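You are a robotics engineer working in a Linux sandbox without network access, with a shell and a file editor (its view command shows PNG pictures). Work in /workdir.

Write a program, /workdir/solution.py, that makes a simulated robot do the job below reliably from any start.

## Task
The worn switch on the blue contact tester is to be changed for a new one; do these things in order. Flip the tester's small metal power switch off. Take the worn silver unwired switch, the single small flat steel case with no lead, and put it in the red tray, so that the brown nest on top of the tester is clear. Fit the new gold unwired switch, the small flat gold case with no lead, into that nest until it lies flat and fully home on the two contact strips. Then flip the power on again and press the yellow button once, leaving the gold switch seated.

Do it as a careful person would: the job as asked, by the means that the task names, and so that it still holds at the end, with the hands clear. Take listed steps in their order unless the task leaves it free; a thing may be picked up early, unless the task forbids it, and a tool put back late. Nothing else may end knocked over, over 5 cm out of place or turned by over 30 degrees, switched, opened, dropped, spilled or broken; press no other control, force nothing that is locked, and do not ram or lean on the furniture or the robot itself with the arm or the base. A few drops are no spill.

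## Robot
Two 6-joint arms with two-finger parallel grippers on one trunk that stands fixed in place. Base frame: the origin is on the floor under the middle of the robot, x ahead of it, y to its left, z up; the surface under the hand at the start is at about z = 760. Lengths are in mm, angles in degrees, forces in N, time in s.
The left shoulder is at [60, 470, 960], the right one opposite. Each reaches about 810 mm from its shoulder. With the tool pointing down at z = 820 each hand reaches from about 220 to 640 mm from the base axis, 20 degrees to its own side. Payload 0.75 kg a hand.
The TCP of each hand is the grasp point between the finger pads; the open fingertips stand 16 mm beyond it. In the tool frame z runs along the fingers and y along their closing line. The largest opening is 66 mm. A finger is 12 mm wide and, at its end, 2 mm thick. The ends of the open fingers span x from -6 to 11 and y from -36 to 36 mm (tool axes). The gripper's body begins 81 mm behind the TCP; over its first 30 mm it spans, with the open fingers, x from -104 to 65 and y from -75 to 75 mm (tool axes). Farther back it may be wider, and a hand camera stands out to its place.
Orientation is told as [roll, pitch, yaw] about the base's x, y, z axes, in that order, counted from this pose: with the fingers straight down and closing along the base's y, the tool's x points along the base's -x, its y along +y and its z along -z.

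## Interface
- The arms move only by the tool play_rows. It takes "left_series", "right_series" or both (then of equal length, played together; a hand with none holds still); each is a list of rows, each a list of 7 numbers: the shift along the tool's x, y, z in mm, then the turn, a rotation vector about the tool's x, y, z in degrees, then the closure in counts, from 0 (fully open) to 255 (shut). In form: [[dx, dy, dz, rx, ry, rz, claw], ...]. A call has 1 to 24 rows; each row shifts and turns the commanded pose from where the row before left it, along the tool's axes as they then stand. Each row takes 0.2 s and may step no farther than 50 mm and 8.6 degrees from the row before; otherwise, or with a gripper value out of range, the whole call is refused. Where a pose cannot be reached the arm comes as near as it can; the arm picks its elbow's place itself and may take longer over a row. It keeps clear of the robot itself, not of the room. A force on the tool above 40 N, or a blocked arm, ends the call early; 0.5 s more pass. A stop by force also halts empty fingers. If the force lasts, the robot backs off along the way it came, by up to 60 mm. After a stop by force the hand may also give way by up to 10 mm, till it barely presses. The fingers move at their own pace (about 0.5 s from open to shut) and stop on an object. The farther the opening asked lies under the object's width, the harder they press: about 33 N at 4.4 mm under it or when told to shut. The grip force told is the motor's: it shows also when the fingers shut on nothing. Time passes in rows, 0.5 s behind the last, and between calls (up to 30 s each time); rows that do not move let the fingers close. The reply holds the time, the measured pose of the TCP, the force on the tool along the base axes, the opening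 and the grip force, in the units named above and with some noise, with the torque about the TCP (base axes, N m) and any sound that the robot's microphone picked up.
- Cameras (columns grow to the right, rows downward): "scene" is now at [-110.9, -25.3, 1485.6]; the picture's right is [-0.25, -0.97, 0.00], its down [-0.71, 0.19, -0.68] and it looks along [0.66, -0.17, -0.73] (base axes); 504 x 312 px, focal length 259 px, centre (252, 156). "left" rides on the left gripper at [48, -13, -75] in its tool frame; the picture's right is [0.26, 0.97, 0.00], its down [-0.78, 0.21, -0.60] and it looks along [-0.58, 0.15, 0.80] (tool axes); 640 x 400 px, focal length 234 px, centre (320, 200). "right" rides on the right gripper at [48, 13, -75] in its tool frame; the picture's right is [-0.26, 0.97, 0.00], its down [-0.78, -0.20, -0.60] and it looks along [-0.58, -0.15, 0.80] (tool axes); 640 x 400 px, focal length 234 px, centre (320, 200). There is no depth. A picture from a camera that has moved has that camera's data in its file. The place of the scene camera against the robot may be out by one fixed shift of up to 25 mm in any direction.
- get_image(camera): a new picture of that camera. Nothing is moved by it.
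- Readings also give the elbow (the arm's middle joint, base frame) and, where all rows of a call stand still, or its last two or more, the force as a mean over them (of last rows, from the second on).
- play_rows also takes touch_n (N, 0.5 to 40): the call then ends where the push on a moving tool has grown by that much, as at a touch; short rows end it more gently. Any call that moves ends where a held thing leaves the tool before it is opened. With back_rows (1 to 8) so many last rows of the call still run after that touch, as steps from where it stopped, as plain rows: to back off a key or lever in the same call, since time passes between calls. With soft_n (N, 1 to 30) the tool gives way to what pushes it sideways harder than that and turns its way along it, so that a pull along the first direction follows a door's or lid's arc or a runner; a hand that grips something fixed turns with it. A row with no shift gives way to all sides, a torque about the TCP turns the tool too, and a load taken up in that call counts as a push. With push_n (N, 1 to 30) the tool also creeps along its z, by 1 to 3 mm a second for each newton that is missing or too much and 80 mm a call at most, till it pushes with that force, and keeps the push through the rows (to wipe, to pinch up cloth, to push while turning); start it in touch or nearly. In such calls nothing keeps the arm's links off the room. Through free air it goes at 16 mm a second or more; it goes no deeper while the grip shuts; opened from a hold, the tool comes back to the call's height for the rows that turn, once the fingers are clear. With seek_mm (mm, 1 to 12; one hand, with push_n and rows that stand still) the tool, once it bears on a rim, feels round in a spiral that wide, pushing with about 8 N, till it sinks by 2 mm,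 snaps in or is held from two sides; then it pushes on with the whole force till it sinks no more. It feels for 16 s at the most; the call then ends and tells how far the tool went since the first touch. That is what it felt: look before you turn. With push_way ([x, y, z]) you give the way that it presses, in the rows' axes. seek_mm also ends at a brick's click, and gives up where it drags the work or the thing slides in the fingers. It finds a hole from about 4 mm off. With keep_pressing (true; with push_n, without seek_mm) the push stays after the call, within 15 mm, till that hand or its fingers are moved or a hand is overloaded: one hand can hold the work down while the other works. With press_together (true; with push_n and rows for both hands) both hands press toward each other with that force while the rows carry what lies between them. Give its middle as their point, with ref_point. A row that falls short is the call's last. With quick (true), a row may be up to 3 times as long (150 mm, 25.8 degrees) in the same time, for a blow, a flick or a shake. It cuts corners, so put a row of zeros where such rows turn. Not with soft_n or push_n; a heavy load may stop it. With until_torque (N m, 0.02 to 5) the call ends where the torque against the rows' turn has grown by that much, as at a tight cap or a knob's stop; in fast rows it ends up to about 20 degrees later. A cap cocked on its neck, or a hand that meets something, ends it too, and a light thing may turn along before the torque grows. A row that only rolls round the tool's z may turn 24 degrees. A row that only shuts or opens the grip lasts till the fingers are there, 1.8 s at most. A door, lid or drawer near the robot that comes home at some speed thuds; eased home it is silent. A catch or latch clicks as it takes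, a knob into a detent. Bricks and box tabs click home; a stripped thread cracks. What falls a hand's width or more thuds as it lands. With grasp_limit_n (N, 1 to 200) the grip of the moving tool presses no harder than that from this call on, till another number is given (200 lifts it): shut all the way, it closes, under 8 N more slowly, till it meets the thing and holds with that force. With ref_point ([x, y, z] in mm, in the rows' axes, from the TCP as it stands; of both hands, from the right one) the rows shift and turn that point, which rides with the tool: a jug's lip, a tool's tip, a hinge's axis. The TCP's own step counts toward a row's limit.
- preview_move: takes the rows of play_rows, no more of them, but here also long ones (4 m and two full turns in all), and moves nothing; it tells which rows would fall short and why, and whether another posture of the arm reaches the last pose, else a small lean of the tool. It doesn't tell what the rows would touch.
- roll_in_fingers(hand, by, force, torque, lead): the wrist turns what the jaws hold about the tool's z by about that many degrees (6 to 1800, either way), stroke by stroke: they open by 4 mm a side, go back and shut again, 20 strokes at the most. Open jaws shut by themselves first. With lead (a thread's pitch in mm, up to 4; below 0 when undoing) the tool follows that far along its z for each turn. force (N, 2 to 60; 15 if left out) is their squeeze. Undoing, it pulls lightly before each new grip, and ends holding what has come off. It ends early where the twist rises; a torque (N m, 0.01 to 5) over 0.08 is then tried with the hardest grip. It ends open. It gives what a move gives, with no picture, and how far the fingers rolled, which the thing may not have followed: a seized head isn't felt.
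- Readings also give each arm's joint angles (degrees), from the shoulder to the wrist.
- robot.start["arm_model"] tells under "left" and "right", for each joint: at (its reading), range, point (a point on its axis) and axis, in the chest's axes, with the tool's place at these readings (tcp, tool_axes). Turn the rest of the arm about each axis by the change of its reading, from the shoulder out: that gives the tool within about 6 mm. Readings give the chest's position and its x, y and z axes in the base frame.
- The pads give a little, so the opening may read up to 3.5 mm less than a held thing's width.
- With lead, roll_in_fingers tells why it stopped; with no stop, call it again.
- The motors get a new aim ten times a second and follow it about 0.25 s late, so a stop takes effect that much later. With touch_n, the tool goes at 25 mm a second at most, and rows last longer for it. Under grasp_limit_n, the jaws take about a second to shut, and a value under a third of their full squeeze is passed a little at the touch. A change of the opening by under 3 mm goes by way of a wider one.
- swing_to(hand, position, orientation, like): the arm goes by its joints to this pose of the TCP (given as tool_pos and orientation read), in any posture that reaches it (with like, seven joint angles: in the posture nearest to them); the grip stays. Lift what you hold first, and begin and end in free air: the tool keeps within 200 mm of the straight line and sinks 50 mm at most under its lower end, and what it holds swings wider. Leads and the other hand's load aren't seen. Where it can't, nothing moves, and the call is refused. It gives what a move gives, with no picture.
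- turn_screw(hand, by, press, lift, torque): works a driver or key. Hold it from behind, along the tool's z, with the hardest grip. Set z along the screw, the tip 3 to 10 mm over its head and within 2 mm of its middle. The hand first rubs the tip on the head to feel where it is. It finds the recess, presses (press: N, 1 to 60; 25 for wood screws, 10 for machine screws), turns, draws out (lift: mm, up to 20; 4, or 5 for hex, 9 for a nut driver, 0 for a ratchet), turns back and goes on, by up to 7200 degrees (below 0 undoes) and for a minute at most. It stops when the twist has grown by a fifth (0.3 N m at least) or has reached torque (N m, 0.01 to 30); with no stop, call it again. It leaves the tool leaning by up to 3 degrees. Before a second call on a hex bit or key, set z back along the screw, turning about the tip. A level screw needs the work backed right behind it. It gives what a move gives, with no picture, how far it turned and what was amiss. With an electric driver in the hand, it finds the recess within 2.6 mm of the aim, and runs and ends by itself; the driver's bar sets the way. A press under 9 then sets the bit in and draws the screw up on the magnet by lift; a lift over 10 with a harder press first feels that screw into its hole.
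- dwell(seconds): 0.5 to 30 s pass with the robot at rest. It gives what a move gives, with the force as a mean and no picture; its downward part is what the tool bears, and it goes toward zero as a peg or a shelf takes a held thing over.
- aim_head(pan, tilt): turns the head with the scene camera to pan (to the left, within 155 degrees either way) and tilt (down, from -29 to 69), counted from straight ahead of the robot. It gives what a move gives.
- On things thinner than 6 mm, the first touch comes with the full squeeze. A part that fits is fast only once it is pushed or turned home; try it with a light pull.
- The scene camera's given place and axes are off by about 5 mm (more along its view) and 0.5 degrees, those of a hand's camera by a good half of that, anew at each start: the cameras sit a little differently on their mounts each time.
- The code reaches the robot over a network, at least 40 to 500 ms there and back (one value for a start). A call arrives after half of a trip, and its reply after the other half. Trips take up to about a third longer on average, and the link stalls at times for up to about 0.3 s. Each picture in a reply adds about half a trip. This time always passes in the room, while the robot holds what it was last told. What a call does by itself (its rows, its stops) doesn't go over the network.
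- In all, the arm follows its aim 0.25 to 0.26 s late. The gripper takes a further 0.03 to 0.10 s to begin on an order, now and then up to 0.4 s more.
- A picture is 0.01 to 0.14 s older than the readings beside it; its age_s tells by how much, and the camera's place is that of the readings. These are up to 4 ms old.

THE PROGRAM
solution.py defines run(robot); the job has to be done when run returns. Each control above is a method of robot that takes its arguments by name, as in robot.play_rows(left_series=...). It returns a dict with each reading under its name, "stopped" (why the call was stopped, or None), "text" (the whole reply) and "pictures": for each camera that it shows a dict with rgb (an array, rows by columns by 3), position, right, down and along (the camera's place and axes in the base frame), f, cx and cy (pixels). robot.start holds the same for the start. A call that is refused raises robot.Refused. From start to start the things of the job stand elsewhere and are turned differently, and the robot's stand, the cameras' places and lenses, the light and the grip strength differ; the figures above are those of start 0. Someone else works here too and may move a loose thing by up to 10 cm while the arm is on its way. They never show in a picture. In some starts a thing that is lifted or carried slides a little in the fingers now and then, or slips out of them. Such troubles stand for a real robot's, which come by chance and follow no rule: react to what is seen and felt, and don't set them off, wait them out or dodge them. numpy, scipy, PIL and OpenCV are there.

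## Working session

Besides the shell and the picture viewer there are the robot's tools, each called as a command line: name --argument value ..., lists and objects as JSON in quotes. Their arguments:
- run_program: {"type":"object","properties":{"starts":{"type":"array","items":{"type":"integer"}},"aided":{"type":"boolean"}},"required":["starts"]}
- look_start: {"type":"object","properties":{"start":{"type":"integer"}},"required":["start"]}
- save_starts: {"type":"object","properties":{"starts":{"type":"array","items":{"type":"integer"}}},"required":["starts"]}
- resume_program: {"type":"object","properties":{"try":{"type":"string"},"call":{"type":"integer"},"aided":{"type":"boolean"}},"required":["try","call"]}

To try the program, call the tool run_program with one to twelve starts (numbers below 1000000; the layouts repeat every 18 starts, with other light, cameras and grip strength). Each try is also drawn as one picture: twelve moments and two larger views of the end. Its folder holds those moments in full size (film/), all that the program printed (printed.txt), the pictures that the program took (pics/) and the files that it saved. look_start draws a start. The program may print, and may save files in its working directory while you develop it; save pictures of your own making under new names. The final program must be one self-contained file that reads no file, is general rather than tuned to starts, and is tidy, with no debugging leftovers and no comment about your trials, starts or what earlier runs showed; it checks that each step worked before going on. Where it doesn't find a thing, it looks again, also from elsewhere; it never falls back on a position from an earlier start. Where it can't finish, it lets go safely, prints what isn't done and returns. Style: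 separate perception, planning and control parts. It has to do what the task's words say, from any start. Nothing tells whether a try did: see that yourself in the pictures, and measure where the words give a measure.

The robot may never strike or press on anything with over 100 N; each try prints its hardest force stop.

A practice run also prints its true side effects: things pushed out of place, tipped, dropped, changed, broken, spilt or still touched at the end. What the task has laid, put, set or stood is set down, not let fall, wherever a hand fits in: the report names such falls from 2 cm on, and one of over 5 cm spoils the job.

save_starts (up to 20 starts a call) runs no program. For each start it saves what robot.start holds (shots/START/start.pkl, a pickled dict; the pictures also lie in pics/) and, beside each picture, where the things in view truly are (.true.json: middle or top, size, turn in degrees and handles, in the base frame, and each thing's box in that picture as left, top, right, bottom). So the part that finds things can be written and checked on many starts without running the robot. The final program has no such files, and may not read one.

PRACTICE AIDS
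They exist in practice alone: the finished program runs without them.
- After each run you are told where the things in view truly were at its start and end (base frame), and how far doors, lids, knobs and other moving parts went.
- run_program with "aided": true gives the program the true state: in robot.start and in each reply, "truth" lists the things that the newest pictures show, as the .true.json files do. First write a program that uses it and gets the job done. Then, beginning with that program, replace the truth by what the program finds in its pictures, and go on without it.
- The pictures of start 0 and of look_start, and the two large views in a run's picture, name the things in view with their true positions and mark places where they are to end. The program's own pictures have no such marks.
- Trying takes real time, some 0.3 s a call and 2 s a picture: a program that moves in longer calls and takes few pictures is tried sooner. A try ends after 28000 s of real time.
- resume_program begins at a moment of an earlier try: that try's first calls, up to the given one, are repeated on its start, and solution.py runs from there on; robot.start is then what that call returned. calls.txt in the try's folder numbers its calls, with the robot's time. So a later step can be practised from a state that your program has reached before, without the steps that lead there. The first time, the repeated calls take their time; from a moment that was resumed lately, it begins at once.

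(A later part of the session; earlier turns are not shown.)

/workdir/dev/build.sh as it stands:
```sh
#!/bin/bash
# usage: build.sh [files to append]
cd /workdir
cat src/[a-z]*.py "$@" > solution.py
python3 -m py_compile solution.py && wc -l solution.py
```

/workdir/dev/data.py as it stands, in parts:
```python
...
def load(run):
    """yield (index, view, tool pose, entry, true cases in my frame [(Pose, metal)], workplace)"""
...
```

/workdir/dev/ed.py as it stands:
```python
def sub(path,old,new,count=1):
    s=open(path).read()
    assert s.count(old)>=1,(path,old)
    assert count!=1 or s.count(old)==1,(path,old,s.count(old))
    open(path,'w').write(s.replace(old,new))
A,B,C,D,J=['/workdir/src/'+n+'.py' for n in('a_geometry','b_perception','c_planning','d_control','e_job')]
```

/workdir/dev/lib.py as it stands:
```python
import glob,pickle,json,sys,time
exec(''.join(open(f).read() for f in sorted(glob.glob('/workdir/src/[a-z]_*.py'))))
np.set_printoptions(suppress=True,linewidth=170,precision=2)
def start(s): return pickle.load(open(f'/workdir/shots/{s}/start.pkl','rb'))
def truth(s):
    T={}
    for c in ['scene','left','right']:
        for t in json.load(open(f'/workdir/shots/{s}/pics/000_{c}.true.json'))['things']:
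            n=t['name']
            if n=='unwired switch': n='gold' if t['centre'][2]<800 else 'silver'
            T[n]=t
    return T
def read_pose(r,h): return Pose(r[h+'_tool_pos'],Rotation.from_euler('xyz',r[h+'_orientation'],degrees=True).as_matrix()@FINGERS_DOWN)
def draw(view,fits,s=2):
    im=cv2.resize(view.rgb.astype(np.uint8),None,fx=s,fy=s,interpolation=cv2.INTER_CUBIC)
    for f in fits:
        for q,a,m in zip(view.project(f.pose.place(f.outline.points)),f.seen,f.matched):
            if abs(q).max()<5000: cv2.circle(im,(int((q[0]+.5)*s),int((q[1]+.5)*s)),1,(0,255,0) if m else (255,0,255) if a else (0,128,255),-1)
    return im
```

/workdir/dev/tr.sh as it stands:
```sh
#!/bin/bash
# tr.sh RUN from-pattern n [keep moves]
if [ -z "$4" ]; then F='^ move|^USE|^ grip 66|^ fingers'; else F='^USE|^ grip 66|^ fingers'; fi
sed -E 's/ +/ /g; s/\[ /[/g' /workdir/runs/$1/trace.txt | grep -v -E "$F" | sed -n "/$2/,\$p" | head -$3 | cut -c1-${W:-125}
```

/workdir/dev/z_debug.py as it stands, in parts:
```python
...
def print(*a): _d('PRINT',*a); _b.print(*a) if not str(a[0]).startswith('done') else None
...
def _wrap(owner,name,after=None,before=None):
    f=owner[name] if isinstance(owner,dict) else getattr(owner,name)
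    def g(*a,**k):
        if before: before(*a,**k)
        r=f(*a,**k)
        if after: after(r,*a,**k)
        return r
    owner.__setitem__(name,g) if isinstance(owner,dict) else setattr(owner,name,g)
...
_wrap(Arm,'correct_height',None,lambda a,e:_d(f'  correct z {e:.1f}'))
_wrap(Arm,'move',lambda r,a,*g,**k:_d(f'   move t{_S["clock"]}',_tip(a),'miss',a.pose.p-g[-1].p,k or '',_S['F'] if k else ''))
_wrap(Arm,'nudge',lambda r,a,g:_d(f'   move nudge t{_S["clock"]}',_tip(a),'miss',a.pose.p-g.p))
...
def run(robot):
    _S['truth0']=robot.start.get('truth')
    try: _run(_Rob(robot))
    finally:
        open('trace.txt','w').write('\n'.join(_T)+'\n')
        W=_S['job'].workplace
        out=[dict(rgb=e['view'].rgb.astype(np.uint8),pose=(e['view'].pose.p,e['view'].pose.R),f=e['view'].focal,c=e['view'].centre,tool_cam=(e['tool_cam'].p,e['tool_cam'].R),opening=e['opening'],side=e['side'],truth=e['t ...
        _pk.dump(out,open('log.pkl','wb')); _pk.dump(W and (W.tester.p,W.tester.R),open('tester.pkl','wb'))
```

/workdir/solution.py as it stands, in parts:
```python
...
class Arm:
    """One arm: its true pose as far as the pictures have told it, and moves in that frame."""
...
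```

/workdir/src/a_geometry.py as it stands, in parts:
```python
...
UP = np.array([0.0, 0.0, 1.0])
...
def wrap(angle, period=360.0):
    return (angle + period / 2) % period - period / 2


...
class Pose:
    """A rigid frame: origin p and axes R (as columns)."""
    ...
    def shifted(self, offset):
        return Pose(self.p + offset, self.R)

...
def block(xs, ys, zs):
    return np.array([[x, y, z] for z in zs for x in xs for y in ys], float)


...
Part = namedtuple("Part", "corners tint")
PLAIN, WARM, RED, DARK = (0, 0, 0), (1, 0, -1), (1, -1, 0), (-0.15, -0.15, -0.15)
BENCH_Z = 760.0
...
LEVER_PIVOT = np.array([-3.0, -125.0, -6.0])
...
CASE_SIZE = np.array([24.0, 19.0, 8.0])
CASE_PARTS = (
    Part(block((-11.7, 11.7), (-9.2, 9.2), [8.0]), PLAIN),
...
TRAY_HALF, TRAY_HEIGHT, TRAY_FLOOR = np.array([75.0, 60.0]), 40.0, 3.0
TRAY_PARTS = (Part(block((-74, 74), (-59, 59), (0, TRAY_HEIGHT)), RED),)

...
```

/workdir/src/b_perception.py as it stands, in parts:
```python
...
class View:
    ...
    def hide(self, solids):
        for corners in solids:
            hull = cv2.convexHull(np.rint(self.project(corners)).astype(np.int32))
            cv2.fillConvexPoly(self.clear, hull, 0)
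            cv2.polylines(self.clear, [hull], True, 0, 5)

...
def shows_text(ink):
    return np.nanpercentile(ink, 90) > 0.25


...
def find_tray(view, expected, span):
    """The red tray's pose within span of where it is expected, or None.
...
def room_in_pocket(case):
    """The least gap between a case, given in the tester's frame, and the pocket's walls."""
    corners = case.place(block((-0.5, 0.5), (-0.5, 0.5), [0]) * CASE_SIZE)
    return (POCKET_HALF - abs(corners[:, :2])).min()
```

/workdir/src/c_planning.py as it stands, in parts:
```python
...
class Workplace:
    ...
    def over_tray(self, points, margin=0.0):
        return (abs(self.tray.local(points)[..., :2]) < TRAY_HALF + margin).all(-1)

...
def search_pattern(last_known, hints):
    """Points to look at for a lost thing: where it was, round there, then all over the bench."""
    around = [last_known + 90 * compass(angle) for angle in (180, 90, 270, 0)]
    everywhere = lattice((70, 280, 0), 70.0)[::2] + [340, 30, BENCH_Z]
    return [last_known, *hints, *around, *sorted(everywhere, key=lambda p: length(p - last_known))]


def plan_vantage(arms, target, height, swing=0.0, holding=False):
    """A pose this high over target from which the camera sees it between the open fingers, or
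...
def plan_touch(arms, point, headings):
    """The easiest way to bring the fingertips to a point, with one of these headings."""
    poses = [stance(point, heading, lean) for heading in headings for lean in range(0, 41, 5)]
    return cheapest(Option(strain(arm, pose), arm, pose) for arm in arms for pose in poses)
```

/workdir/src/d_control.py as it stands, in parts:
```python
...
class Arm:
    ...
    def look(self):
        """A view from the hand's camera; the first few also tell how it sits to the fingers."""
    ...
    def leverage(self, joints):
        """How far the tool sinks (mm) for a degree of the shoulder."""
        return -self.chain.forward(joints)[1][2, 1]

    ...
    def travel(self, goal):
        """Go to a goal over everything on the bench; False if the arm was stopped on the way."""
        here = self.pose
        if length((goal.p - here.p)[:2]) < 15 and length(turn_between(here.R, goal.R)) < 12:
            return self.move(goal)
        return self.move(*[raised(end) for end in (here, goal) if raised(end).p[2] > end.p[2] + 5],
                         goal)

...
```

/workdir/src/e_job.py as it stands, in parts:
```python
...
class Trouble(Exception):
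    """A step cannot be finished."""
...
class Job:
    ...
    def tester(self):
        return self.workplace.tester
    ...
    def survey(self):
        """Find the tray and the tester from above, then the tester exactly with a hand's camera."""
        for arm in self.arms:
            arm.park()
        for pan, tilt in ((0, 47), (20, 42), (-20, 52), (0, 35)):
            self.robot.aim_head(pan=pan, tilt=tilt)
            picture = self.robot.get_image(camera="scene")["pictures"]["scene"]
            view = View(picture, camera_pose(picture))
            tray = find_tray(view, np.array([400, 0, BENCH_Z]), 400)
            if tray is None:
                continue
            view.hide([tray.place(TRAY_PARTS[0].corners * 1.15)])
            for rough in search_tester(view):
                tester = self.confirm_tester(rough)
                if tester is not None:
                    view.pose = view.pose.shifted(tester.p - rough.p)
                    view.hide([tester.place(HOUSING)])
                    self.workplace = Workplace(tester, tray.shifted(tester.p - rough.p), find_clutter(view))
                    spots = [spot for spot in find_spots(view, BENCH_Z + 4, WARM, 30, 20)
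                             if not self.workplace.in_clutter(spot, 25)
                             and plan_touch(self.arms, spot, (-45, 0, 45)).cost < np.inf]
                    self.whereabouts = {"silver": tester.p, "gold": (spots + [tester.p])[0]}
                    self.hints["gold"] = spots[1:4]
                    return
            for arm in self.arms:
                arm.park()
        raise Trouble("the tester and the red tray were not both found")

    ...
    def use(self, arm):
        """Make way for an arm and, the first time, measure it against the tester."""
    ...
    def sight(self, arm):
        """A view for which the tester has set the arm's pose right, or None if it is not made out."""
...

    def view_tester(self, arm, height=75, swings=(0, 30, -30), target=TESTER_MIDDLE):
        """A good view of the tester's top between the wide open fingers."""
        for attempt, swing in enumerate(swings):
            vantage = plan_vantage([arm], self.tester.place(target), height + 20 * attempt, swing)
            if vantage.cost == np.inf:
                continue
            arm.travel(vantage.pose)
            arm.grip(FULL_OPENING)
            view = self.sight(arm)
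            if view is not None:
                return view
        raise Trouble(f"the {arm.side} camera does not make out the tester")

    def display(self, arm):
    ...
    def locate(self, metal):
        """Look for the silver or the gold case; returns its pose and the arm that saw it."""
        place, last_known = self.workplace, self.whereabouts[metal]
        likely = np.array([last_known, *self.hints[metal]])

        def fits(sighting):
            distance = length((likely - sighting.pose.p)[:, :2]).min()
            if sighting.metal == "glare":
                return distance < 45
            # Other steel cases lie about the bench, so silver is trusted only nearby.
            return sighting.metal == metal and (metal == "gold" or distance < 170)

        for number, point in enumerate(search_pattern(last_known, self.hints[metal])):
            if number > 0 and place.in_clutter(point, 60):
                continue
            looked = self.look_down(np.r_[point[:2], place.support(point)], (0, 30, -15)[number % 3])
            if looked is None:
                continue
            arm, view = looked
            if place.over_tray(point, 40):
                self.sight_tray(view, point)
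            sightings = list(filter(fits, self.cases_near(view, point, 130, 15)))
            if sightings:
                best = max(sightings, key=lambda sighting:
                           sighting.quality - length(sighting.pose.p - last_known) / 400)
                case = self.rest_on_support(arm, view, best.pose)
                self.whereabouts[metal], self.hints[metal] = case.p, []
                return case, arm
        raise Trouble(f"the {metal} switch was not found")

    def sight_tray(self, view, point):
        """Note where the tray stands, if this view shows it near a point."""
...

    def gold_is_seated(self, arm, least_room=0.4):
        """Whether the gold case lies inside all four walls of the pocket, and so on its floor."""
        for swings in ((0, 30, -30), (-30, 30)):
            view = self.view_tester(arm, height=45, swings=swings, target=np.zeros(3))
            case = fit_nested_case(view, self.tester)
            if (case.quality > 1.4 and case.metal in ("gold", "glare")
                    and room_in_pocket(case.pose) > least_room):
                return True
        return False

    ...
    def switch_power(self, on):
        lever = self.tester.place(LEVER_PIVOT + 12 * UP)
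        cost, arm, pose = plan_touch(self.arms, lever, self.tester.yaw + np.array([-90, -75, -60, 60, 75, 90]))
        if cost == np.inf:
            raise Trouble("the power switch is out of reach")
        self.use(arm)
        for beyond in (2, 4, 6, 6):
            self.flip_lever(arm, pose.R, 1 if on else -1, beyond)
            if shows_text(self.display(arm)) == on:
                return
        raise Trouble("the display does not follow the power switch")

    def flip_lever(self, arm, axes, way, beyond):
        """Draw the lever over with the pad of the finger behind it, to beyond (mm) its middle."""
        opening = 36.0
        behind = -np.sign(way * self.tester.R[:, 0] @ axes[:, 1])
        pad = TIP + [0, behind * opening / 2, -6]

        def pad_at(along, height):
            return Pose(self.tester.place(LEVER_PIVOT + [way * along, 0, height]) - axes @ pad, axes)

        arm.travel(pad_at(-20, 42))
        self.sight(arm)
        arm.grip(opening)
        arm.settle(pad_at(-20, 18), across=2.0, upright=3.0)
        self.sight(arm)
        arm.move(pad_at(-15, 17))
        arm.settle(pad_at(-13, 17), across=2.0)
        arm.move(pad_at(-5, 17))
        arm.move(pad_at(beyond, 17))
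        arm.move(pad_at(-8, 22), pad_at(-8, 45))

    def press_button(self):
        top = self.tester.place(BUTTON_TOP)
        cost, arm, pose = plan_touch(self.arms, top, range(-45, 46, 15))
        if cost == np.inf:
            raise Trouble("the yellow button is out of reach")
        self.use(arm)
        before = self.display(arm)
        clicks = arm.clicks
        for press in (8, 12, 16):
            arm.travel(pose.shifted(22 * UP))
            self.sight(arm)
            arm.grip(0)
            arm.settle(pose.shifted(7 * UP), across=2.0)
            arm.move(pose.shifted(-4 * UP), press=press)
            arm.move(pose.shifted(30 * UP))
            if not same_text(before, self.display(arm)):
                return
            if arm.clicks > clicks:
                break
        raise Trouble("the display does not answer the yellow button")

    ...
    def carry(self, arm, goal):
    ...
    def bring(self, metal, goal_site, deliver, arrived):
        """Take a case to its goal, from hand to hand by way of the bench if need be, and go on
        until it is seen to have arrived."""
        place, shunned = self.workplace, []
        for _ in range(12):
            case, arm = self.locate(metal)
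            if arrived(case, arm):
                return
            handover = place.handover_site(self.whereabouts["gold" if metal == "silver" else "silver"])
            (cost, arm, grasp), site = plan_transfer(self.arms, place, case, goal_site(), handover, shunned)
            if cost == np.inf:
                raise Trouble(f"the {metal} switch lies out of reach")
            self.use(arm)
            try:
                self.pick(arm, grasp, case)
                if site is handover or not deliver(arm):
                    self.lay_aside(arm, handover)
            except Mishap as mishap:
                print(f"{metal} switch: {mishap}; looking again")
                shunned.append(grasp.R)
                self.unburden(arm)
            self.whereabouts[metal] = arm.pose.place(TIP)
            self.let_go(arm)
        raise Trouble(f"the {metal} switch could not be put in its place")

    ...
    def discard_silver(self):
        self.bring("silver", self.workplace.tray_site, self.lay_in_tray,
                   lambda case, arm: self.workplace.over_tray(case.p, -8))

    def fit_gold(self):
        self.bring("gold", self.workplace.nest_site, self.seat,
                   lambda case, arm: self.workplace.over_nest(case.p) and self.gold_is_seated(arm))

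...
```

```bash
cd /workdir; grep -n "find_tray\|DBG\|sight_tray\|locate_tray\|calibration" src/*.py; sed -n '/^def find_tray/,/^def find_clutter/p' src/b_perception.py
```

```text
src/b_perception.py:318:def find_tray(view, expected, span):
src/b_perception.py:341:    global DBG; DBG=max(scores)
src/d_control.py:53:        self.calibration = Calibration(self.chain)
src/d_control.py:70:        self.error = self.calibration.error(self.joints)
src/d_control.py:101:        error = self.calibration.error(self.chain.posture(self.as_reading(pose)))
src/d_control.py:107:        self.calibration.learn(self.joints, self.error)
src/d_control.py:110:        self.calibration.remainder[2] += rise
src/d_control.py:111:        self.error = self.calibration.error(self.joints)
src/e_job.py:38:            tray = find_tray(view, np.array([400, 0, BENCH_Z]), 400)
src/e_job.py:81:        if len(arm.calibration.sightings) < 2:
src/e_job.py:88:        doubt = arm.calibration.doubt(arm.joints)
src/e_job.py:176:                self.sight_tray(view, point)
src/e_job.py:186:    def sight_tray(self, view, point):
src/e_job.py:188:        tray = find_tray(view, point, 140)
src/e_job.py:193:    def locate_tray(self, arm):
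src/e_job.py:195:        if self.sight_tray(arm.look(), self.workplace.tray.p):
src/e_job.py:201:                if self.sight_tray(arm.look(), point):
src/e_job.py:344:            if not self.locate_tray(arm):
def find_tray(view, expected, span):
    """The red tray's pose within span of where it is expected, or None.

    Where the view leaves it open, the pose nearest to the expected one is taken.
    """
    places = np.r_[expected.p[:2], BENCH_Z + TRAY_HEIGHT / 2] + square_grid(span + 60, 6.0)
    cover = cv2.blur(np.maximum(tray_votes(view, places), 0), (21, 21), borderType=cv2.BORDER_CONSTANT)
    if cover.max() < 0.3:
        return None
    middle = places[cover == cover.max()][0]
    places = middle + lattice((180, 180, 0), 6.0)
    votes = tray_votes(view, places)
    rises = np.linspace(-0.5, 0.5, 5)[:, None] * TRAY_HEIGHT
    rays = np.array([place + rises * view.sight_line(place) for place in places[votes != 0]])

    scores, poses = [], []
    for yaw in np.arange(0, 180, 6) + expected.yaw:
        axes = Pose.level(np.r_[middle[:2], BENCH_Z], yaw)
        centres = axes.place(square_grid(60, 4.0))
        score = silhouette_sums(axes.local(rays), votes[votes != 0], np.arange(-60, 61, 4.0))
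        score -= 0.4 * (np.minimum(length(centres - expected.p), 60) + abs(wrap(yaw - expected.yaw, 180)) / 2)
        scores.append(score.max())
        poses.append(Pose.level(centres[score == score.max()][0], yaw))
    global DBG; DBG=max(scores)
    return poses[np.argmax(scores)] if max(scores) > 140 else None


def find_clutter(view):
```

```bash
cd /workdir; python3 - <<'E'
exec(open('/workdir/dev/ed.py').read())
sub(B,"    global DBG; DBG=max(scores)\n","")
sub(A,"TRAY_PARTS = (Part(block((-74, 74), (-59, 59), (0, TRAY_HEIGHT)), RED),)","TRAY_BLOCK = block((-75, 75), (-60, 60), (0, TRAY_HEIGHT))")
sub(A,"CASE_PARTS = (","CASE_BLOCK = block((-12, 12), (-9.5, 9.5), (0, 8))\nCASE_PARTS = (")
sub(B,"corners = case.place(block((-0.5, 0.5), (-0.5, 0.5), [0]) * CASE_SIZE)","corners = case.place(CASE_BLOCK[:4])")
sub(J,"find_tray(view, np.array([400, 0, BENCH_Z]), 400)","find_tray(view, Pose([400, 0, BENCH_Z]), 400)")
sub(J,"TRAY_PARTS[0].corners * 1.15","TRAY_BLOCK * 1.15")
s=open(J).read()
a=s.index('    def sight_tray('); b=s.index('    def gold_is_seated')
s=s[:a]+'''    def sight_tray(self, view):
        """Note where the tray stands, if this view shows it."""
        tray = find_tray(view, self.workplace.tray, 160)
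        self.workplace.tray = tray or self.workplace.tray
        return tray is not None

    def locate_tray(self, arm):
        """Look for the tray beneath the case in the hand, first from where the hand is."""
        for number, point in enumerate([None, *search_pattern(self.workplace.tray.p, [])[:7]]):
            if point is not None:
                vantage = plan_vantage([arm], point, 160, (30, 0, -30)[number % 3], holding=True)
                if vantage.cost == np.inf:
                    continue
                self.carry(arm, vantage.pose)
            view = arm.look()
            view.hide([(arm.pose @ arm.load).place(CASE_BLOCK * 1.2)])
            if self.sight_tray(view):
                return True
        return False

    def silver_is_in_tray(self, arm, case):
        """Whether one and the same view shows the tray and this case within its walls."""
        place = self.workplace
        return place.over_tray(case.p, 60) and self.sight_tray(arm.look()) and place.over_tray(case.p)

'''+s[b:]
s=s.replace("""            if place.over_tray(point, 40):
                self.sight_tray(view, point)
""","""            if place.over_tray(point, 60):
                self.sight_tray(view)
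""")
s=s.replace("if arrived(case, arm):","if arrived(arm, case):")
s=s.replace("""self.lay_in_tray,
                   lambda case, arm: self.workplace.over_tray(case.p, -8))""","self.lay_in_tray, self.silver_is_in_tray)")
s=s.replace("lambda case, arm: self.workplace.over_nest","lambda arm, case: self.workplace.over_nest")
s=s.replace('''    def view_tester(self''','''    def approach(self, arm, pose):
        """Go to a pose near the tester and measure the arm there, or else from farther back."""
        for back in (0, 45, 90):
            arm.travel(pose.shifted(-back * pose.R @ arm.mount.R[:, 2]))
            if self.sight(arm):
                break
        if back:
            arm.travel(pose)

    def view_tester(self''')
s=s.replace("""        arm.travel(pad_at(-20, 42))
        self.sight(arm)
""","""        self.approach(arm, pad_at(-20, 42))
""")
s=s.replace("""            arm.travel(pose.shifted(22 * UP))
            self.sight(arm)
""","""            self.approach(arm, pose.shifted(22 * UP))
""")
a=s.index("        lever = self.tester.place(LEVER_PIVOT + 12 * UP)"); b=s.index('        raise Trouble("the display does not follow')
s=s[:a]+'''        lever = self.tester.place(LEVER_PIVOT + 12 * UP)
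        headings = self.tester.yaw + np.array([-90, -75, -60, -45, 45, 60, 75, 90])
        for attempt, beyond in enumerate((2, 5, 3, 6, 6)):
            cost, arm, pose = plan_touch(self.arms, lever, headings[abs(wrap(headings - self.tester.yaw)) > 50])
            if cost == np.inf:
                raise Trouble("the power switch is out of reach")
            self.use(arm)
            self.flip_lever(arm, pose.R, 1 if on else -1, beyond)
            if shows_text(self.display(arm)) == on:
                return
'''+s[b:]
open(J,'w').write(s)
E
sed -n '/def switch_power/,/def flip_lever/p' src/e_job.py; W=140 dev/tr.sh 018_start7 'FLIP' 14 m
```

```text
    def switch_power(self, on):
        lever = self.tester.place(LEVER_PIVOT + 12 * UP)
        headings = self.tester.yaw + np.array([-90, -75, -60, -45, 45, 60, 75, 90])
        for attempt, beyond in enumerate((2, 5, 3, 6, 6)):
            cost, arm, pose = plan_touch(self.arms, lever, headings[abs(wrap(headings - self.tester.yaw)) > 50])
            if cost == np.inf:
                raise Trouble("the power switch is out of reach")
            self.use(arm)
            self.flip_lever(arm, pose.R, 1 if on else -1, beyond)
            if shows_text(self.display(arm)) == on:
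                return
        raise Trouble("the display does not follow the power switch")

    def flip_lever(self, arm, axes, way, beyond):
FLIP_LEVER
 move t26.5 l tip[1.8 -136.2 27.6] h-59 l25 w66.0 miss [-0.8 -0.1 -3. ] 
 look#3 l tip[1.5 -136.5 27.4] h-59 l25 w66.0
 correct [-4. -5.1 -2.7] [-0.6 -0.1 -1.3]
 grip 36 l tip[-2.6 -142.8 24.9] h-60 l25 w36.0
 move t31.4 l tip[2.1 -136.9 3.2] h-59 l25 w36.0 miss [-0.5 -0.8 -3.4] 
 move nudge t32.3 l tip[3.2 -136.6 9.4] h-59 l25 w36.0 miss [0.6 -0.5 2.9]
 look#4 l tip[2.6 -136.2 9.5] h-59 l25 w36.0
 correct [0.2 0.2 0. ] [-0. 0.1 -0. ]
 move t33.5 l tip[-2.2 -136.3 1.1] h-59 l24 w36.0 miss [0.2 -0.3 -4.4] 
 move nudge t34.4 l tip[-4.7 -135.7 5. ] h-59 l24 w36.0 miss [-0.1 0.3 -0.5]
 move t35.6 l tip[-11.8 -134.9 10.2] h-59 l25 w36.0 miss [0.5 1.3 4.6] 
 SOUND [('heard', 'click')]
 move t36.5 l tip[-17.1 -137.3 10.3] h-59 l25 w36.0 miss [2.1 -1. 4.7] 
```

```bash
cd /workdir; python3 - <<'E'
exec(open('/workdir/dev/ed.py').read())
s=open(J).read()
a=s.index("        headings = self.tester.yaw + np.array([-90, -75, -60, -45"); b=s.index('            if shows_text(self.display(arm)) == on:')
s=s[:a]+'''        cost, arm, pose = plan_touch(self.arms, lever, self.tester.yaw + np.array([-90, -75, -60, 60, 75, 90]))
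        if cost == np.inf:
            raise Trouble("the power switch is out of reach")
        self.use(arm)
        for height, beyond in ((17, 2), (16, 4), (14, 6), (12, 6)):
            self.flip_lever(arm, pose.R, 1 if on else -1, height, beyond)
'''+s[b:]
s=s.replace("def flip_lever(self, arm, axes, way, beyond):","def flip_lever(self, arm, axes, way, height, beyond):")
s=s.replace('''"""Draw the lever over with the pad of the finger behind it, to beyond (mm) its middle."""''','''"""Draw the lever over with the pad of the finger behind it, at a height above its pivot
        and to so far beyond its middle."""''')
s=s.replace("def pad_at(along, height):","def pad_at(along, rise=0):").replace("[way * along, 0, height]","[way * along, 0, height + rise]")
for o,n in (("pad_at(-20, 42)","pad_at(-20, 25)"),("pad_at(-20, 18)","pad_at(-20, 1)"),("pad_at(-15, 17)","pad_at(-15)"),("pad_at(-13, 17)","pad_at(-13)"),("pad_at(-5, 17)","pad_at(-5)"),("pad_at(beyond, 17)","pad_at(beyond)"),("pad_at(-8, 22), pad_at(-8, 45)","pad_at(-8, 5), pad_at(-8, 30)")):
    assert o in s,o; s=s.replace(o,n)
open(J,'w').write(s)
sub('/workdir/dev/z_debug.py',"_wrap(Arm,'move',","""_LAG=[]
_cmd=Arm.command
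def _command(a,aims,pressing=False):
    j0,a0=a.joints.copy(),a.aim.copy(); r=_cmd(a,aims,pressing)
    _LAG.append(dict(side=a.side,j0=j0,a0=a0,aims=np.array(aims),j1=a.joints.copy(),lev=a.leverage(a.joints),pressing=pressing,ok=r,holding=a.holding)); return r
Arm.command=_command
_wrap(Arm,'move',""")
sub('/workdir/dev/z_debug.py',"_pk.dump(out,","_pk.dump(_LAG,open('lag.pkl','wb')); _pk.dump(out,")
E
dev/build.sh dev/z_debug.py
```

```text
1714 solution.py
```

run_program --starts '[11,14,15,16,17]' --aided true

```text
start 11: the program ran to its end; ended at 219 s after 146 calls; force stops 0; side effects: none; picture: runs/019_start11/film.png
truly, at the start (base frame, mm): tester power switch middle [551.0, 7.0, 839.0], turned to 18.0 degrees (shut -18.0, open 18.0); unwired switch middle [550.0, 115.0, 836.0], turned -90.0 degrees; red parts tray top [370.0, -120.0, 763.0], turned -90.0 degrees; unwired switch middle [390.0, 100.0, 764.0], turned -90.0 degrees; tester nest top [550.0, 132.0, 830.0], turned -90.0 degrees; test button middle [547.0, 60.0, 827.0], slid to -0.0 (shut 0.0, open 4.0); parts tray middle [370.0, -120.0, 780.0], turned -90.0 degrees; wired switch middle [364.0, 449.0, 843.0], turned -47.0 degrees; heat dial middle [564.0, -231.0, 845.0], turned to 0.0 degrees (shut 0.0, open 180.0); cooling fan switch middle [560.0, -286.0, 852.0], turned to -18.0 degrees (shut -18.0, open 18.0); switch bunch middle [523.0, 430.0, 789.0], turned -90.0 degrees; switch bunch middle [586.0, 382.0, 805.0], turned -90.0 degrees; white sleeve bunch middle [525.0, 458.0, 822.0], turned -87.0 degrees; wired switch middle [377.0, 500.0, 805.0], turned -159.0 degrees; steel case middle [317.0, 481.0, 764.0], turned -110.0 degrees; wired switch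 middle [396.0, 544.0, 858.0], turned -72.0 degrees
truly, at the end (base frame, mm): tester power switch middle [551.0, 7.0, 839.0], turned to 18.0 degrees (shut -18.0, open 18.0); unwired switch middle [374.0, -119.0, 768.0], turned -59.0 degrees; red parts tray top [370.0, -120.0, 763.0], turned -90.0 degrees; unwired switch middle [548.0, 131.0, 834.0], turned -90.0 degrees; tester nest top [550.0, 132.0, 830.0], turned -90.0 degrees; test button middle [547.0, 60.0, 827.0], slid to -0.0 (shut 0.0, open 4.0); wired switch middle [396.0, 544.0, 858.0], turned -72.0 degrees; wired switch middle [378.0, 596.0, 870.0], turned -100.0 degrees; white sleeve bunch middle [525.0, 458.0, 822.0], turned -87.0 degrees; cooling fan switch middle [560.0, -286.0, 852.0], turned to -18.0 degrees (shut -18.0, open 18.0); switch bunch middle [514.0, 509.0, 821.0], turned -90.0 degrees; switch bunch middle [523.0, 430.0, 789.0], turned -90.0 degrees; steel case middle [333.0, 563.0, 764.0], turned -106.0 degrees; parts tray middle [370.0, -120.0, 780.0], turned -90.0 degrees; heat dial middle [564.0, -231.0, 845.0], turned to 0.0 degrees (shut 0.0, open 180.0); switch bunch middle [586.0, 382.0, 805.0], turned -90.0 degrees
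truly, parts that move: tester power switch turns from -18 (shut) to 18 (open) degrees: 18 at the start, -18 to 18 on the way, 18 at the end; test button slides from 0 (shut) to 4 (open) mm: -0 at the start, -0 to 4 on the way, -0 at the end; heat dial turns from 0 (shut) to 180 (open) degrees: 0 at the start, 0 to 0 on the way, 0 at the end; cooling fan switch turns from -18 (shut) to 18 (open) degrees: -18 at the start, -18 to -18 on the way, -18 at the end

start 14: the program ran to its end; ended at 205 s after 140 calls; force stops 0; side effects: none; picture: runs/019_start14/film.png
truly, at the start (base frame, mm): tester power switch middle [501.0, 7.0, 839.0], turned to 18.0 degrees (shut -18.0, open 18.0); unwired switch middle [500.0, 115.0, 836.0], turned -90.0 degrees; red parts tray top [320.0, -120.0, 763.0], turned -90.0 degrees; unwired switch middle [340.0, 100.0, 764.0], turned -90.0 degrees; tester nest top [500.0, 132.0, 830.0], turned -90.0 degrees; test button middle [497.0, 60.0, 827.0], slid to -0.0 (shut 0.0, open 4.0); parts tray middle [320.0, -120.0, 780.0], turned -90.0 degrees; wired switch middle [314.0, 449.0, 843.0], turned -47.0 degrees; heat dial middle [514.0, -231.0, 845.0], turned to 0.0 degrees (shut 0.0, open 180.0); switch bunch middle [536.0, 382.0, 805.0], turned -90.0 degrees; switch bunch middle [473.0, 430.0, 789.0], turned -90.0 degrees; white sleeve bunch middle [475.0, 458.0, 822.0], turned -87.0 degrees; white sleeve bunch middle [540.0, 429.0, 828.0], turned -91.0 degrees; switch bunch middle [464.0, 509.0, 821.0], turned -90.0 degrees; wired switch middle [327.0, 500.0, 805.0], turned -159.0 degrees; wired switch middle [346.0, 544.0, 858.0], turned -72.0 degrees
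truly, at the end (base frame, mm): tester power switch middle [501.0, 7.0, 839.0], turned to 18.0 degrees (shut -18.0, open 18.0); unwired switch middle [322.0, -115.0, 768.0], turned -58.0 degrees; red parts tray top [322.0, -118.0, 763.0], turned -90.0 degrees; unwired switch middle [500.0, 133.0, 834.0], turned -90.0 degrees; tester nest top [500.0, 132.0, 830.0], turned -90.0 degrees; test button middle [497.0, 60.0, 827.0], slid to -0.0 (shut 0.0, open 4.0); wired switch middle [314.0, 449.0, 843.0], turned -47.0 degrees; wired switch middle [346.0, 544.0, 858.0], turned -72.0 degrees; cooling fan switch middle [510.0, -286.0, 852.0], turned to -18.0 degrees (shut -18.0, open 18.0); wired switch middle [328.0, 596.0, 870.0], turned -100.0 degrees; white sleeve bunch middle [475.0, 458.0, 822.0], turned -87.0 degrees; heat dial middle [514.0, -231.0, 845.0], turned to 0.0 degrees (shut 0.0, open 180.0); switch bunch middle [464.0, 509.0, 821.0], turned -90.0 degrees; switch bunch middle [473.0, 430.0, 789.0], turned -90.0 degrees; wired switch middle [386.0, 598.0, 857.0], turned -75.0 degrees; wired switch middle [310.0, 563.0, 789.0], turned -81.0 degrees
truly, parts that move: tester power switch turns from -18 (shut) to 18 (open) degrees: 18 at the start, -18 to 18 on the way, 18 at the end; test button slides from 0 (shut) to 4 (open) mm: -0 at the start, -0 to 4 on the way, -0 at the end; heat dial turns from 0 (shut) to 180 (open) degrees: 0 at the start, 0 to 0 on the way, 0 at the end; cooling fan switch turns from -18 (shut) to 18 (open) degrees: -18 at the start, -18 to -18 on the way, -18 at the end

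start 15: the program ran to its end; ended at 275 s after 148 calls; force stops 0; side effects: none; picture: runs/019_start15/film.png
truly, at the start (base frame, mm): unwired switch middle [550.0, 65.0, 836.0], turned -90.0 degrees; red parts tray top [370.0, -170.0, 763.0], turned -90.0 degrees; unwired switch middle [390.0, 50.0, 764.0], turned -90.0 degrees; tester nest top [550.0, 82.0, 830.0], turned -90.0 degrees; test button middle [547.0, 10.0, 827.0], slid to -0.0 (shut 0.0, open 4.0); wired switch middle [364.0, 399.0, 843.0], turned -47.0 degrees; parts tray middle [370.0, -170.0, 780.0], turned -90.0 degrees; wired switch middle [377.0, 450.0, 805.0], turned -159.0 degrees; switch bunch middle [523.0, 380.0, 789.0], turned -90.0 degrees; steel case middle [317.0, 431.0, 764.0], turned -110.0 degrees
truly, at the end (base frame, mm): tester power switch middle [551.0, -43.0, 839.0], turned to 18.0 degrees (shut -18.0, open 18.0); unwired switch middle [371.0, -172.0, 768.0], turned -59.0 degrees; red parts tray top [371.0, -169.0, 763.0], turned -90.0 degrees; unwired switch middle [549.0, 83.0, 834.0], turned -90.0 degrees; tester nest top [550.0, 82.0, 830.0], turned -90.0 degrees; test button middle [547.0, 10.0, 827.0], slid to -0.0 (shut 0.0, open 4.0); wired switch middle [364.0, 399.0, 843.0], turned -47.0 degrees; wired switch middle [396.0, 494.0, 858.0], turned -72.0 degrees; wired switch middle [378.0, 546.0, 870.0], turned -100.0 degrees; steel case middle [317.0, 431.0, 764.0], turned -110.0 degrees; wired switch middle [451.0, 516.0, 858.0], turned -91.0 degrees; wired switch middle [360.0, 513.0, 789.0], turned -81.0 degrees; wired switch middle [436.0, 548.0, 857.0], turned -75.0 degrees; white sleeve bunch middle [525.0, 408.0, 822.0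], turned -87.0 degrees; switch bunch middle [514.0, 459.0, 821.0], turned -90.0 degrees; steel case middle [333.0, 513.0, 764.0], turned -106.0 degrees
truly, parts that move: test button slides from 0 (shut) to 4 (open) mm: -0 at the start, -0 to 4 on the way, -0 at the end; heat dial turns from 0 (shut) to 180 (open) degrees: 0 at the start, 0 to 0 on the way, 0 at the end; tester power switch turns from -18 (shut) to 18 (open) degrees: 18 at the start, -18 to 18 on the way, 18 at the end; cooling fan switch turns from -18 (shut) to 18 (open) degrees: -18 at the start, -18 to -18 on the way, -18 at the end

start 16: the program ran to its end; ended at 262 s after 140 calls; force stops 1, the hardest at 47 N; side effects: none; picture: runs/019_start16/film.png
truly, at the start (base frame, mm): tester power switch middle [501.0, -43.0, 839.0], turned to 18.0 degrees (shut -18.0, open 18.0); unwired switch middle [505.0, 97.0, 836.0], turned 62.0 degrees; red parts tray top [356.0, -97.0, 763.0], turned 64.0 degrees; unwired switch middle [280.0, 42.0, 764.0], turned -171.0 degrees; tester nest top [500.0, 82.0, 830.0], turned -90.0 degrees; test button middle [497.0, 10.0, 827.0], slid to -0.0 (shut 0.0, open 4.0); parts tray middle [356.0, -97.0, 780.0], turned 64.0 degrees; heat dial middle [514.0, -281.0, 845.0], turned to 0.0 degrees (shut 0.0, open 180.0); wired switch middle [314.0, 399.0, 843.0], turned -47.0 degrees; switch bunch middle [473.0, 380.0, 789.0], turned -90.0 degrees; switch bunch middle [536.0, 332.0, 805.0], turned -90.0 degrees; white sleeve bunch middle [475.0, 408.0, 822.0], turned -87.0 degrees
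truly, at the end (base frame, mm): tester power switch middle [501.0, -43.0, 839.0], turned to 18.0 degrees (shut -18.0, open 18.0); unwired switch middle [362.0, -102.0, 768.0], turned 32.0 degrees; red parts tray top [357.0, -98.0, 763.0], turned 64.0 degrees; unwired switch middle [501.0, 82.0, 834.0], turned 90.0 degrees; tester nest top [500.0, 82.0, 830.0], turned -90.0 degrees; test button middle [497.0, 10.0, 827.0], slid to -0.0 (shut 0.0, open 4.0); wired switch middle [314.0, 399.0, 843.0], turned -47.0 degrees; wired switch middle [346.0, 494.0, 858.0], turned -72.0 degrees; wired switch middle [328.0, 546.0, 870.0], turned -100.0 degrees; wired switch middle [401.0, 516.0, 858.0], turned -91.0 degrees; white sleeve bunch middle [475.0, 408.0, 822.0], turned -87.0 degrees; wired switch middle [386.0, 548.0, 857.0], turned -75.0 degrees; switch bunch middle [464.0, 459.0, 821.0], turned -90.0 degrees; cooling fan switch middle [510.0, -336.0, 852.0], turned to -18.0 degrees (shut -18.0, open 18.0); wired switch middle [310.0, 513.0, 789.0], turned -81.0 degrees; switch bunch middle [473.0, 380.0, 789.0], turned -90.0 degrees
truly, parts that move: tester power switch turns from -18 (shut) to 18 (open) degrees: 18 at the start, -18 to 18 on the way, 18 at the end; test button slides from 0 (shut) to 4 (open) mm: -0 at the start, -0 to 4 on the way, -0 at the end; heat dial turns from 0 (shut) to 180 (open) degrees: 0 at the start, 0 to 0 on the way, 0 at the end; cooling fan switch turns from -18 (shut) to 18 (open) degrees: -18 at the start, -18 to -18 on the way, -18 at the end
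gold switch: the fingertips met something beside the case; looking again

start 17: the program ran to its end; ended at 312 s after 143 calls; force stops 0; side effects: none; picture: runs/019_start17/film.png
truly, at the start (base frame, mm): tester power switch middle [501.0, -93.0, 839.0], turned to 18.0 degrees (shut -18.0, open 18.0); unwired switch middle [495.0, 33.0, 835.0], turned 8.0 degrees; red parts tray top [353.0, -190.0, 763.0], turned 159.0 degrees; unwired switch middle [354.0, 53.0, 764.0], turned -107.0 degrees; tester nest top [500.0, 32.0, 830.0], turned -90.0 degrees; wired switch middle [314.0, 349.0, 843.0], turned -47.0 degrees; parts tray middle [353.0, -190.0, 780.0], turned 159.0 degrees; white sleeve bunch middle [475.0, 358.0, 822.0], turned -87.0 degrees; switch bunch middle [473.0, 330.0, 789.0], turned -90.0 degrees; switch bunch middle [536.0, 282.0, 805.0], turned -90.0 degrees; switch bunch middle [464.0, 409.0, 821.0], turned -90.0 degrees; wired switch middle [327.0, 400.0, 805.0], turned -159.0 degrees; wired switch middle [346.0, 444.0, 858.0], turned -72.0 degrees; heat dial middle [514.0, -331.0, 845.0], turned to 0.0 degrees (shut 0.0, open 180.0); white sleeve bunch middle [540.0, 329.0, 828.0], turned -91.0 degrees; steel case middle [267.0, 381.0, 764.0], turned -110.0 degrees
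truly, at the end (base frame, mm): unwired switch middle [495.0, 33.0, 835.0], turned 8.0 degrees; red parts tray top [353.0, -190.0, 763.0], turned 159.0 degrees; unwired switch middle [354.0, 53.0, 764.0], turned -107.0 degrees; tester nest top [500.0, 32.0, 830.0], turned -90.0 degrees; test button middle [497.0, -40.0, 827.0], slid to -0.0 (shut 0.0, open 4.0); wired switch middle [314.0, 349.0, 843.0], turned -47.0 degrees; wired switch middle [346.0, 444.0, 858.0], turned -72.0 degrees; wired switch middle [328.0, 496.0, 870.0], turned -100.0 degrees; wired switch middle [401.0, 466.0, 858.0], turned -91.0 degrees; wired switch middle [386.0, 498.0, 857.0], turned -75.0 degrees; wired switch middle [310.0, 463.0, 789.0], turned -81.0 degrees; switch bunch middle [464.0, 409.0, 821.0], turned -90.0 degrees; white sleeve bunch middle [475.0, 358.0, 822.0], turned -87.0 degrees; steel case middle [267.0, 381.0, 764.0], turned -110.0 degrees; switch lead middle [454.0, 459.0, 841.0]; switch lead middle [464.0, 472.0, 845.0]
truly, parts that move: tester power switch turns from -18 (shut) to 18 (open) degrees: 18 at the start, -18 to 18 on the way, -18 at the end; heat dial turns from 0 (shut) to 180 (open) degrees: 0 at the start, 0 to 0 on the way, 0 at the end; test button slides from 0 (shut) to 4 (open) mm: -0 at the start, -0 to -0 on the way, -0 at the end; cooling fan switch turns from -18 (shut) to 18 (open) degrees: -18 at the start, -18 to -18 on the way, -18 at the end
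silver switch: the case was not seen there; looking again
silver switch: the case was seen turned; looking again
silver switch: the case was seen turned; looking again
silver switch: the case was seen turned; looking again
silver switch: the case was not seen there; looking again
silver switch: the case was seen turned; looking again
silver switch: the case was seen turned; looking again
silver switch: the case was not seen there; looking again
silver switch: the case was seen turned; looking again
silver switch: the case was not seen there; looking again
silver switch: the case was seen turned; looking again
silver switch: the case was seen turned; looking again
stopped because the silver switch could not be put in its place; not done: put the silver switch in the red tray, seat the gold switch in the nest, switch the power on, press the yellow button
```

```bash
cd /workdir; W=170 dev/tr.sh 019_start17 'LOCATE' 26 | grep -v -E "^(UNB|LET| grip)"; echo -----;  W=150 dev/tr.sh 019_start16 'LOCATE gold' 26 m; cat dev/crop.py | head -5; python3 dev/crop.py runs/019_start17 6,7,8,9,10,11 -5,1,4 35 6
```

```text
LOCATE silver
 look#6 r tip[-91.3 -2.7 76.1] h15 l30 w66.1
 correct [0.4 -1.6 -0.5] [0. -0. 0.1] doubt 6
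 cases 760 | [64.7 3.1 -67.4] y93.5 t0.7 q1.63 gold crowded
 cases 832 | [-10.5 0.2 0. ] y5.5 t0.2 q1.53 silver crowded
 cases 823 | [-32.4 108.6 -9.2] y174.9 t0.2 q1.69 silver crowded | [-13.7 -0.2 -9.2] y-175.3 t0.1 q1.58 gold crowded
PLAN 42 ('left', -84, 24) handover
 look#7 l tip[-88.8 -9.9 108.8] h-30 l19 w66.1
 correct [-10.7 -9.6 5.9] [-1.1 0. -0.5] doubt 45
 look#8 l tip[-78.9 -40.8 68.3] h-15 l29 w66.1
 correct [-1.1 1.9 0.7] [-0.1 0.1 -0.2] doubt 8
PICK
 look#9 l tip[-11.8 -0.5 23.8] h-84 l24 w47.9
 correct [-1.2 5.8 1.4] [-0.3 0.1 0.2] doubt 12
PRINT silver switch: the case was not seen there; looking again
LOCATE silver
 look#10 l tip[-76.4 9.3 71. ] h-15 l21 w66.1
 correct [0.5 -1.1 -0.6] [-0.1 -0.1 -0.2] doubt 6
 cases 832 | [-4.6 -1.3 -0. ] y96.0 t0.3 q1.60 silver crowded | [-37.1 132.2 0. ] y65.5 t1.9 q1.52 silver crowded
 cases 823 | [4.2 -0.4 -9.2] y13.6 t0.1 q1.52 silver crowded
PLAN 61 ('left', 6, 32) handover
PICK
-----
LOCATE gold
 move t121.9 l tip[-277.3 -58.8 44.6] h-0 l0 w65.8 miss [-0.8 0.1 1.6] 
 look#14 l tip[-277.6 -58.7 44.6] h-0 l0 w65.8
 cases 760 | [-219.8 -39.5 -73. ] y7.0 t0.8 q1.94 gold 
 correct z 1.0
PLAN 77 ('left', -83, 16) direct
PICK
 move t130.2 l tip[-219.9 -42.1 -37.3] h-83 l17 w65.8 miss [-0.1 -2.4 3.3] 
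 grip 48 l tip[-219.6 -42.5 -37.5] h-83 l17 w47.8
 look#15 l tip[-219.6 -42.1 -37.5] h-83 l17 w47.8
 cases 760 | [-219.2 -45.7 -73. ] y9.4 t0.6 q2.04 glare 
 correct z 1.0
 move t134.1 l tip[-218.6 -46.3 -57.6] h-81 l16 w47.8 miss [0.5 -0.5 0. ] 
 look#16 l tip[-219. -46. -57.8] h-81 l16 w47.8
 cases 760 | [-218.2 -51.7 -77.5] y9.6 t0.5 q1.79 glare 
 correct z 5.5
 move t136.0 l tip[-218.1 -52.3 -58.9] h-80 l16 w47.8 miss [0.1 -0.6 0.7] 
 move t137.3 l tip[-217.2 -53. -60.7] h-81 l16 w48.2 miss [0.9 -1.2 9.9] {'press': 6.0} [-1.7, 8.7, 30.5]
 STOP stopped in row 1 (left hand): the force on the tool passed its limit at 47 N (the readings are from after the stop); the commanded pose is now t
 touch True
PRINT gold switch: the fingertips met something beside the case; looking again
UNBURDEN
LET_GO
 grip 58 l tip[-217.8 -52.6 -60.4] h-81 l16 w57.8
 move t144.4 l tip[-223.1 -25.1 39.9] h-81 l16 w57.8 miss [-1.1 1.4 -3.1] 
LOCATE gold
import pickle,numpy as np,cv2,sys
exec(open('/workdir/dev/lib.py').read())
# usage: crop.py RUN idx,list x,y,z half_mm ncols  (crop around a tester-frame point)
L=pickle.load(open(sys.argv[1]+'/log.pkl','rb')); T=Pose(*pickle.load(open(sys.argv[1]+'/tester.pkl','rb')))
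idx=[int(a) for a in sys.argv[2].split(',')]; pt=T.place([float(a) for a in sys.argv[3].split(',')]); half=float(sys.argv[4]); nc=int(sys.argv[5])
```

View /workdir/dev/a.png

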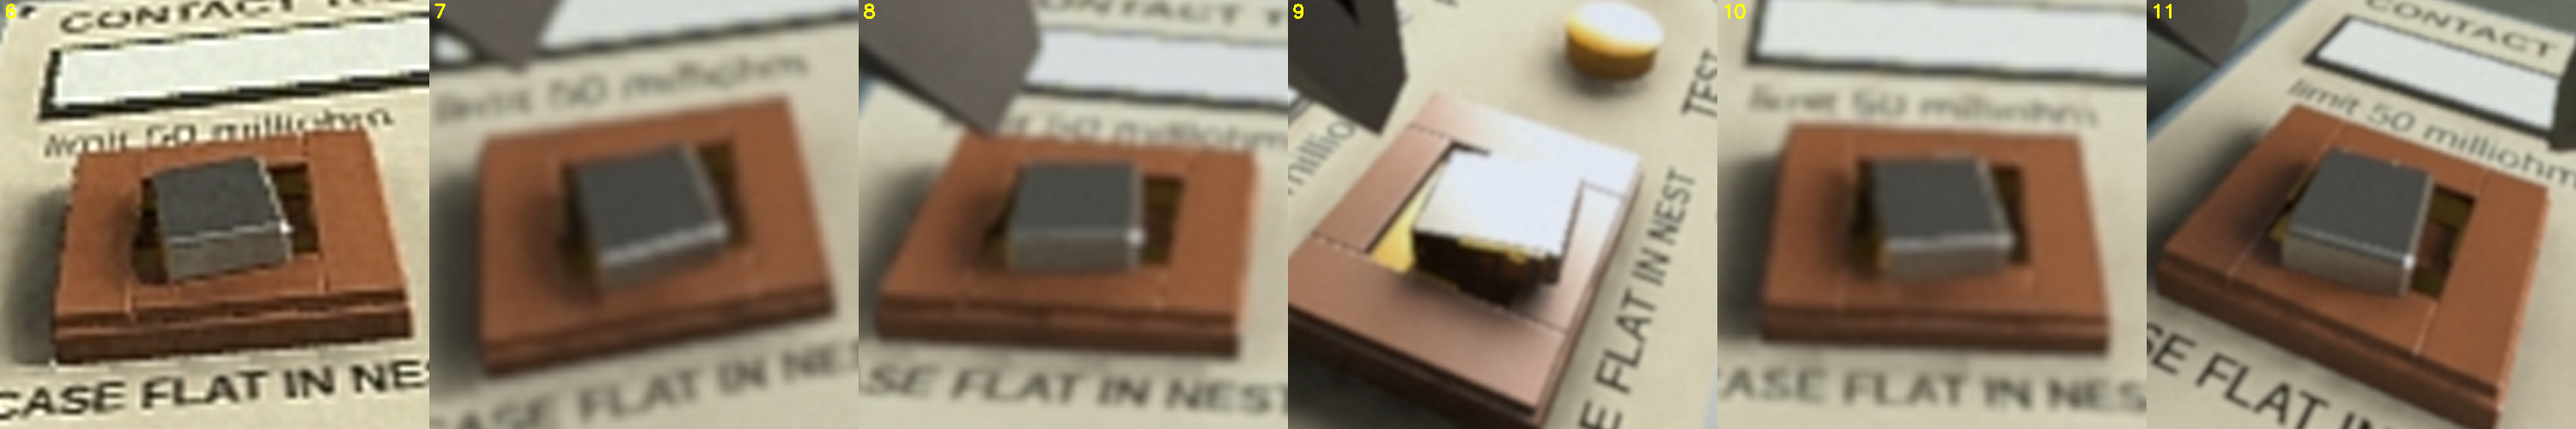

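```bash
cd /workdir; for r in runs/019*; do echo -n "$r: "; grep -E "correct z|touch True|^PICK|^LOCATE" $r/trace.txt | sed -E 's/ +correct z //; s/ +touch True/T/; s/LOCATE.*/\/L/; s/PICK/P/' | tr '\n' ' ' | cut -c1-330; echo; done; grep -h "doubt" runs/019_start1[1456]/trace.txt | sed -E 's/[][]/ /g' | awk '{d=sqrt($2*$2+$3*$3+$4*$4); if (d>0.6*$NF) print d,$NF}' | head -20
python3 - <<'E'
import pickle,glob,numpy as np
np.set_printoptions(suppress=True,precision=2,linewidth=200)
for r in sorted(glob.glob('/workdir/runs/019*')):
    L=pickle.load(open(r+'/lag.pkl','rb'))
    for side in('left','right'):
        out=[]
        for sg in(1,-1):
            x=[((e['aims'][-1]-e['j1'])[1],e['lev']) for e in L if e['side']==side and e['ok'] and not e['pressing'] and len(e['aims'])>1 and (e['aims'][-1]-e['aims'][max(0,len(e['aims'])-4)])[1]*sg>0 and (e['j1']-e['j0'])[1]*sg>1]
            x=np.array(x).reshape(-1,2)
            if len(x)>2: out.append(f"dir{sg} n{len(x)} ratio {np.percentile(x[:,0]*sg/(0.6+x[:,1]/17.5),[10,50,90])}")
        print(r[-7:],side,*out)
E
```

```text
runs/019_start11: /L P T /L 3.8 P -1.5 0.5 T 0.4 T /L -2.1 /L 5.1 P -2.3 0.6 T -1.3 T /L 

runs/019_start14: /L P T /L -0.5 P 0.1 0.2 T 0.0 T /L 3.2 /L 0.3 P -0.2 0.6 T -0.4 T /L 

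runs/019_start15: /L P T /L 0.3 P -0.5 0.2 T 0.7 T /L 2.3 /L 3.2 P 0.5 -0.2 T -0.6 T /L 

runs/019_start16: /L P T /L 2.4 /L 1.0 P 1.0 5.5 T /L -3.6 P -3.9 0.8 T -3.3 T T /L 

runs/019_start17: /L P /L P /L P /L P /L P /L P /L P /L P /L P /L P /L P /L P 

4.88774 6
start11 left dir1 n15 ratio [0.21 0.64 1.29] dir-1 n13 ratio [0.52 0.83 1.46]
start11 right dir1 n7 ratio [0.27 0.66 0.95] dir-1 n4 ratio [0.44 0.82 1.19]
start14 left dir1 n13 ratio [0.32 0.79 1.15] dir-1 n12 ratio [0.   0.9  1.38]
start14 right dir1 n8 ratio [0.03 0.47 1.07] dir-1 n7 ratio [-0.18  0.5   0.91]
start15 left dir1 n13 ratio [0.55 0.8  1.04] dir-1 n10 ratio [-0.44  0.68  1.17]
start15 right dir1 n9 ratio [-0.78  0.75  1.28] dir-1 n11 ratio [-0.34  0.91  1.39]
start16 left dir1 n11 ratio [0.31 0.74 1.07] dir-1 n12 ratio [-0.73  0.81  1.07]
start16 right dir1 n8 ratio [0.21 0.58 0.98] dir-1 n7 ratio [-0.8   0.72  1.11]
start17 left dir1 n10 ratio [0.27 0.99 1.45] dir-1 n13 ratio [-0.86  0.46  0.81]
start17 right dir1 n9 ratio [0.62 1.03 1.43] dir-1 n15 ratio [-0.76  0.52  1.58]
```

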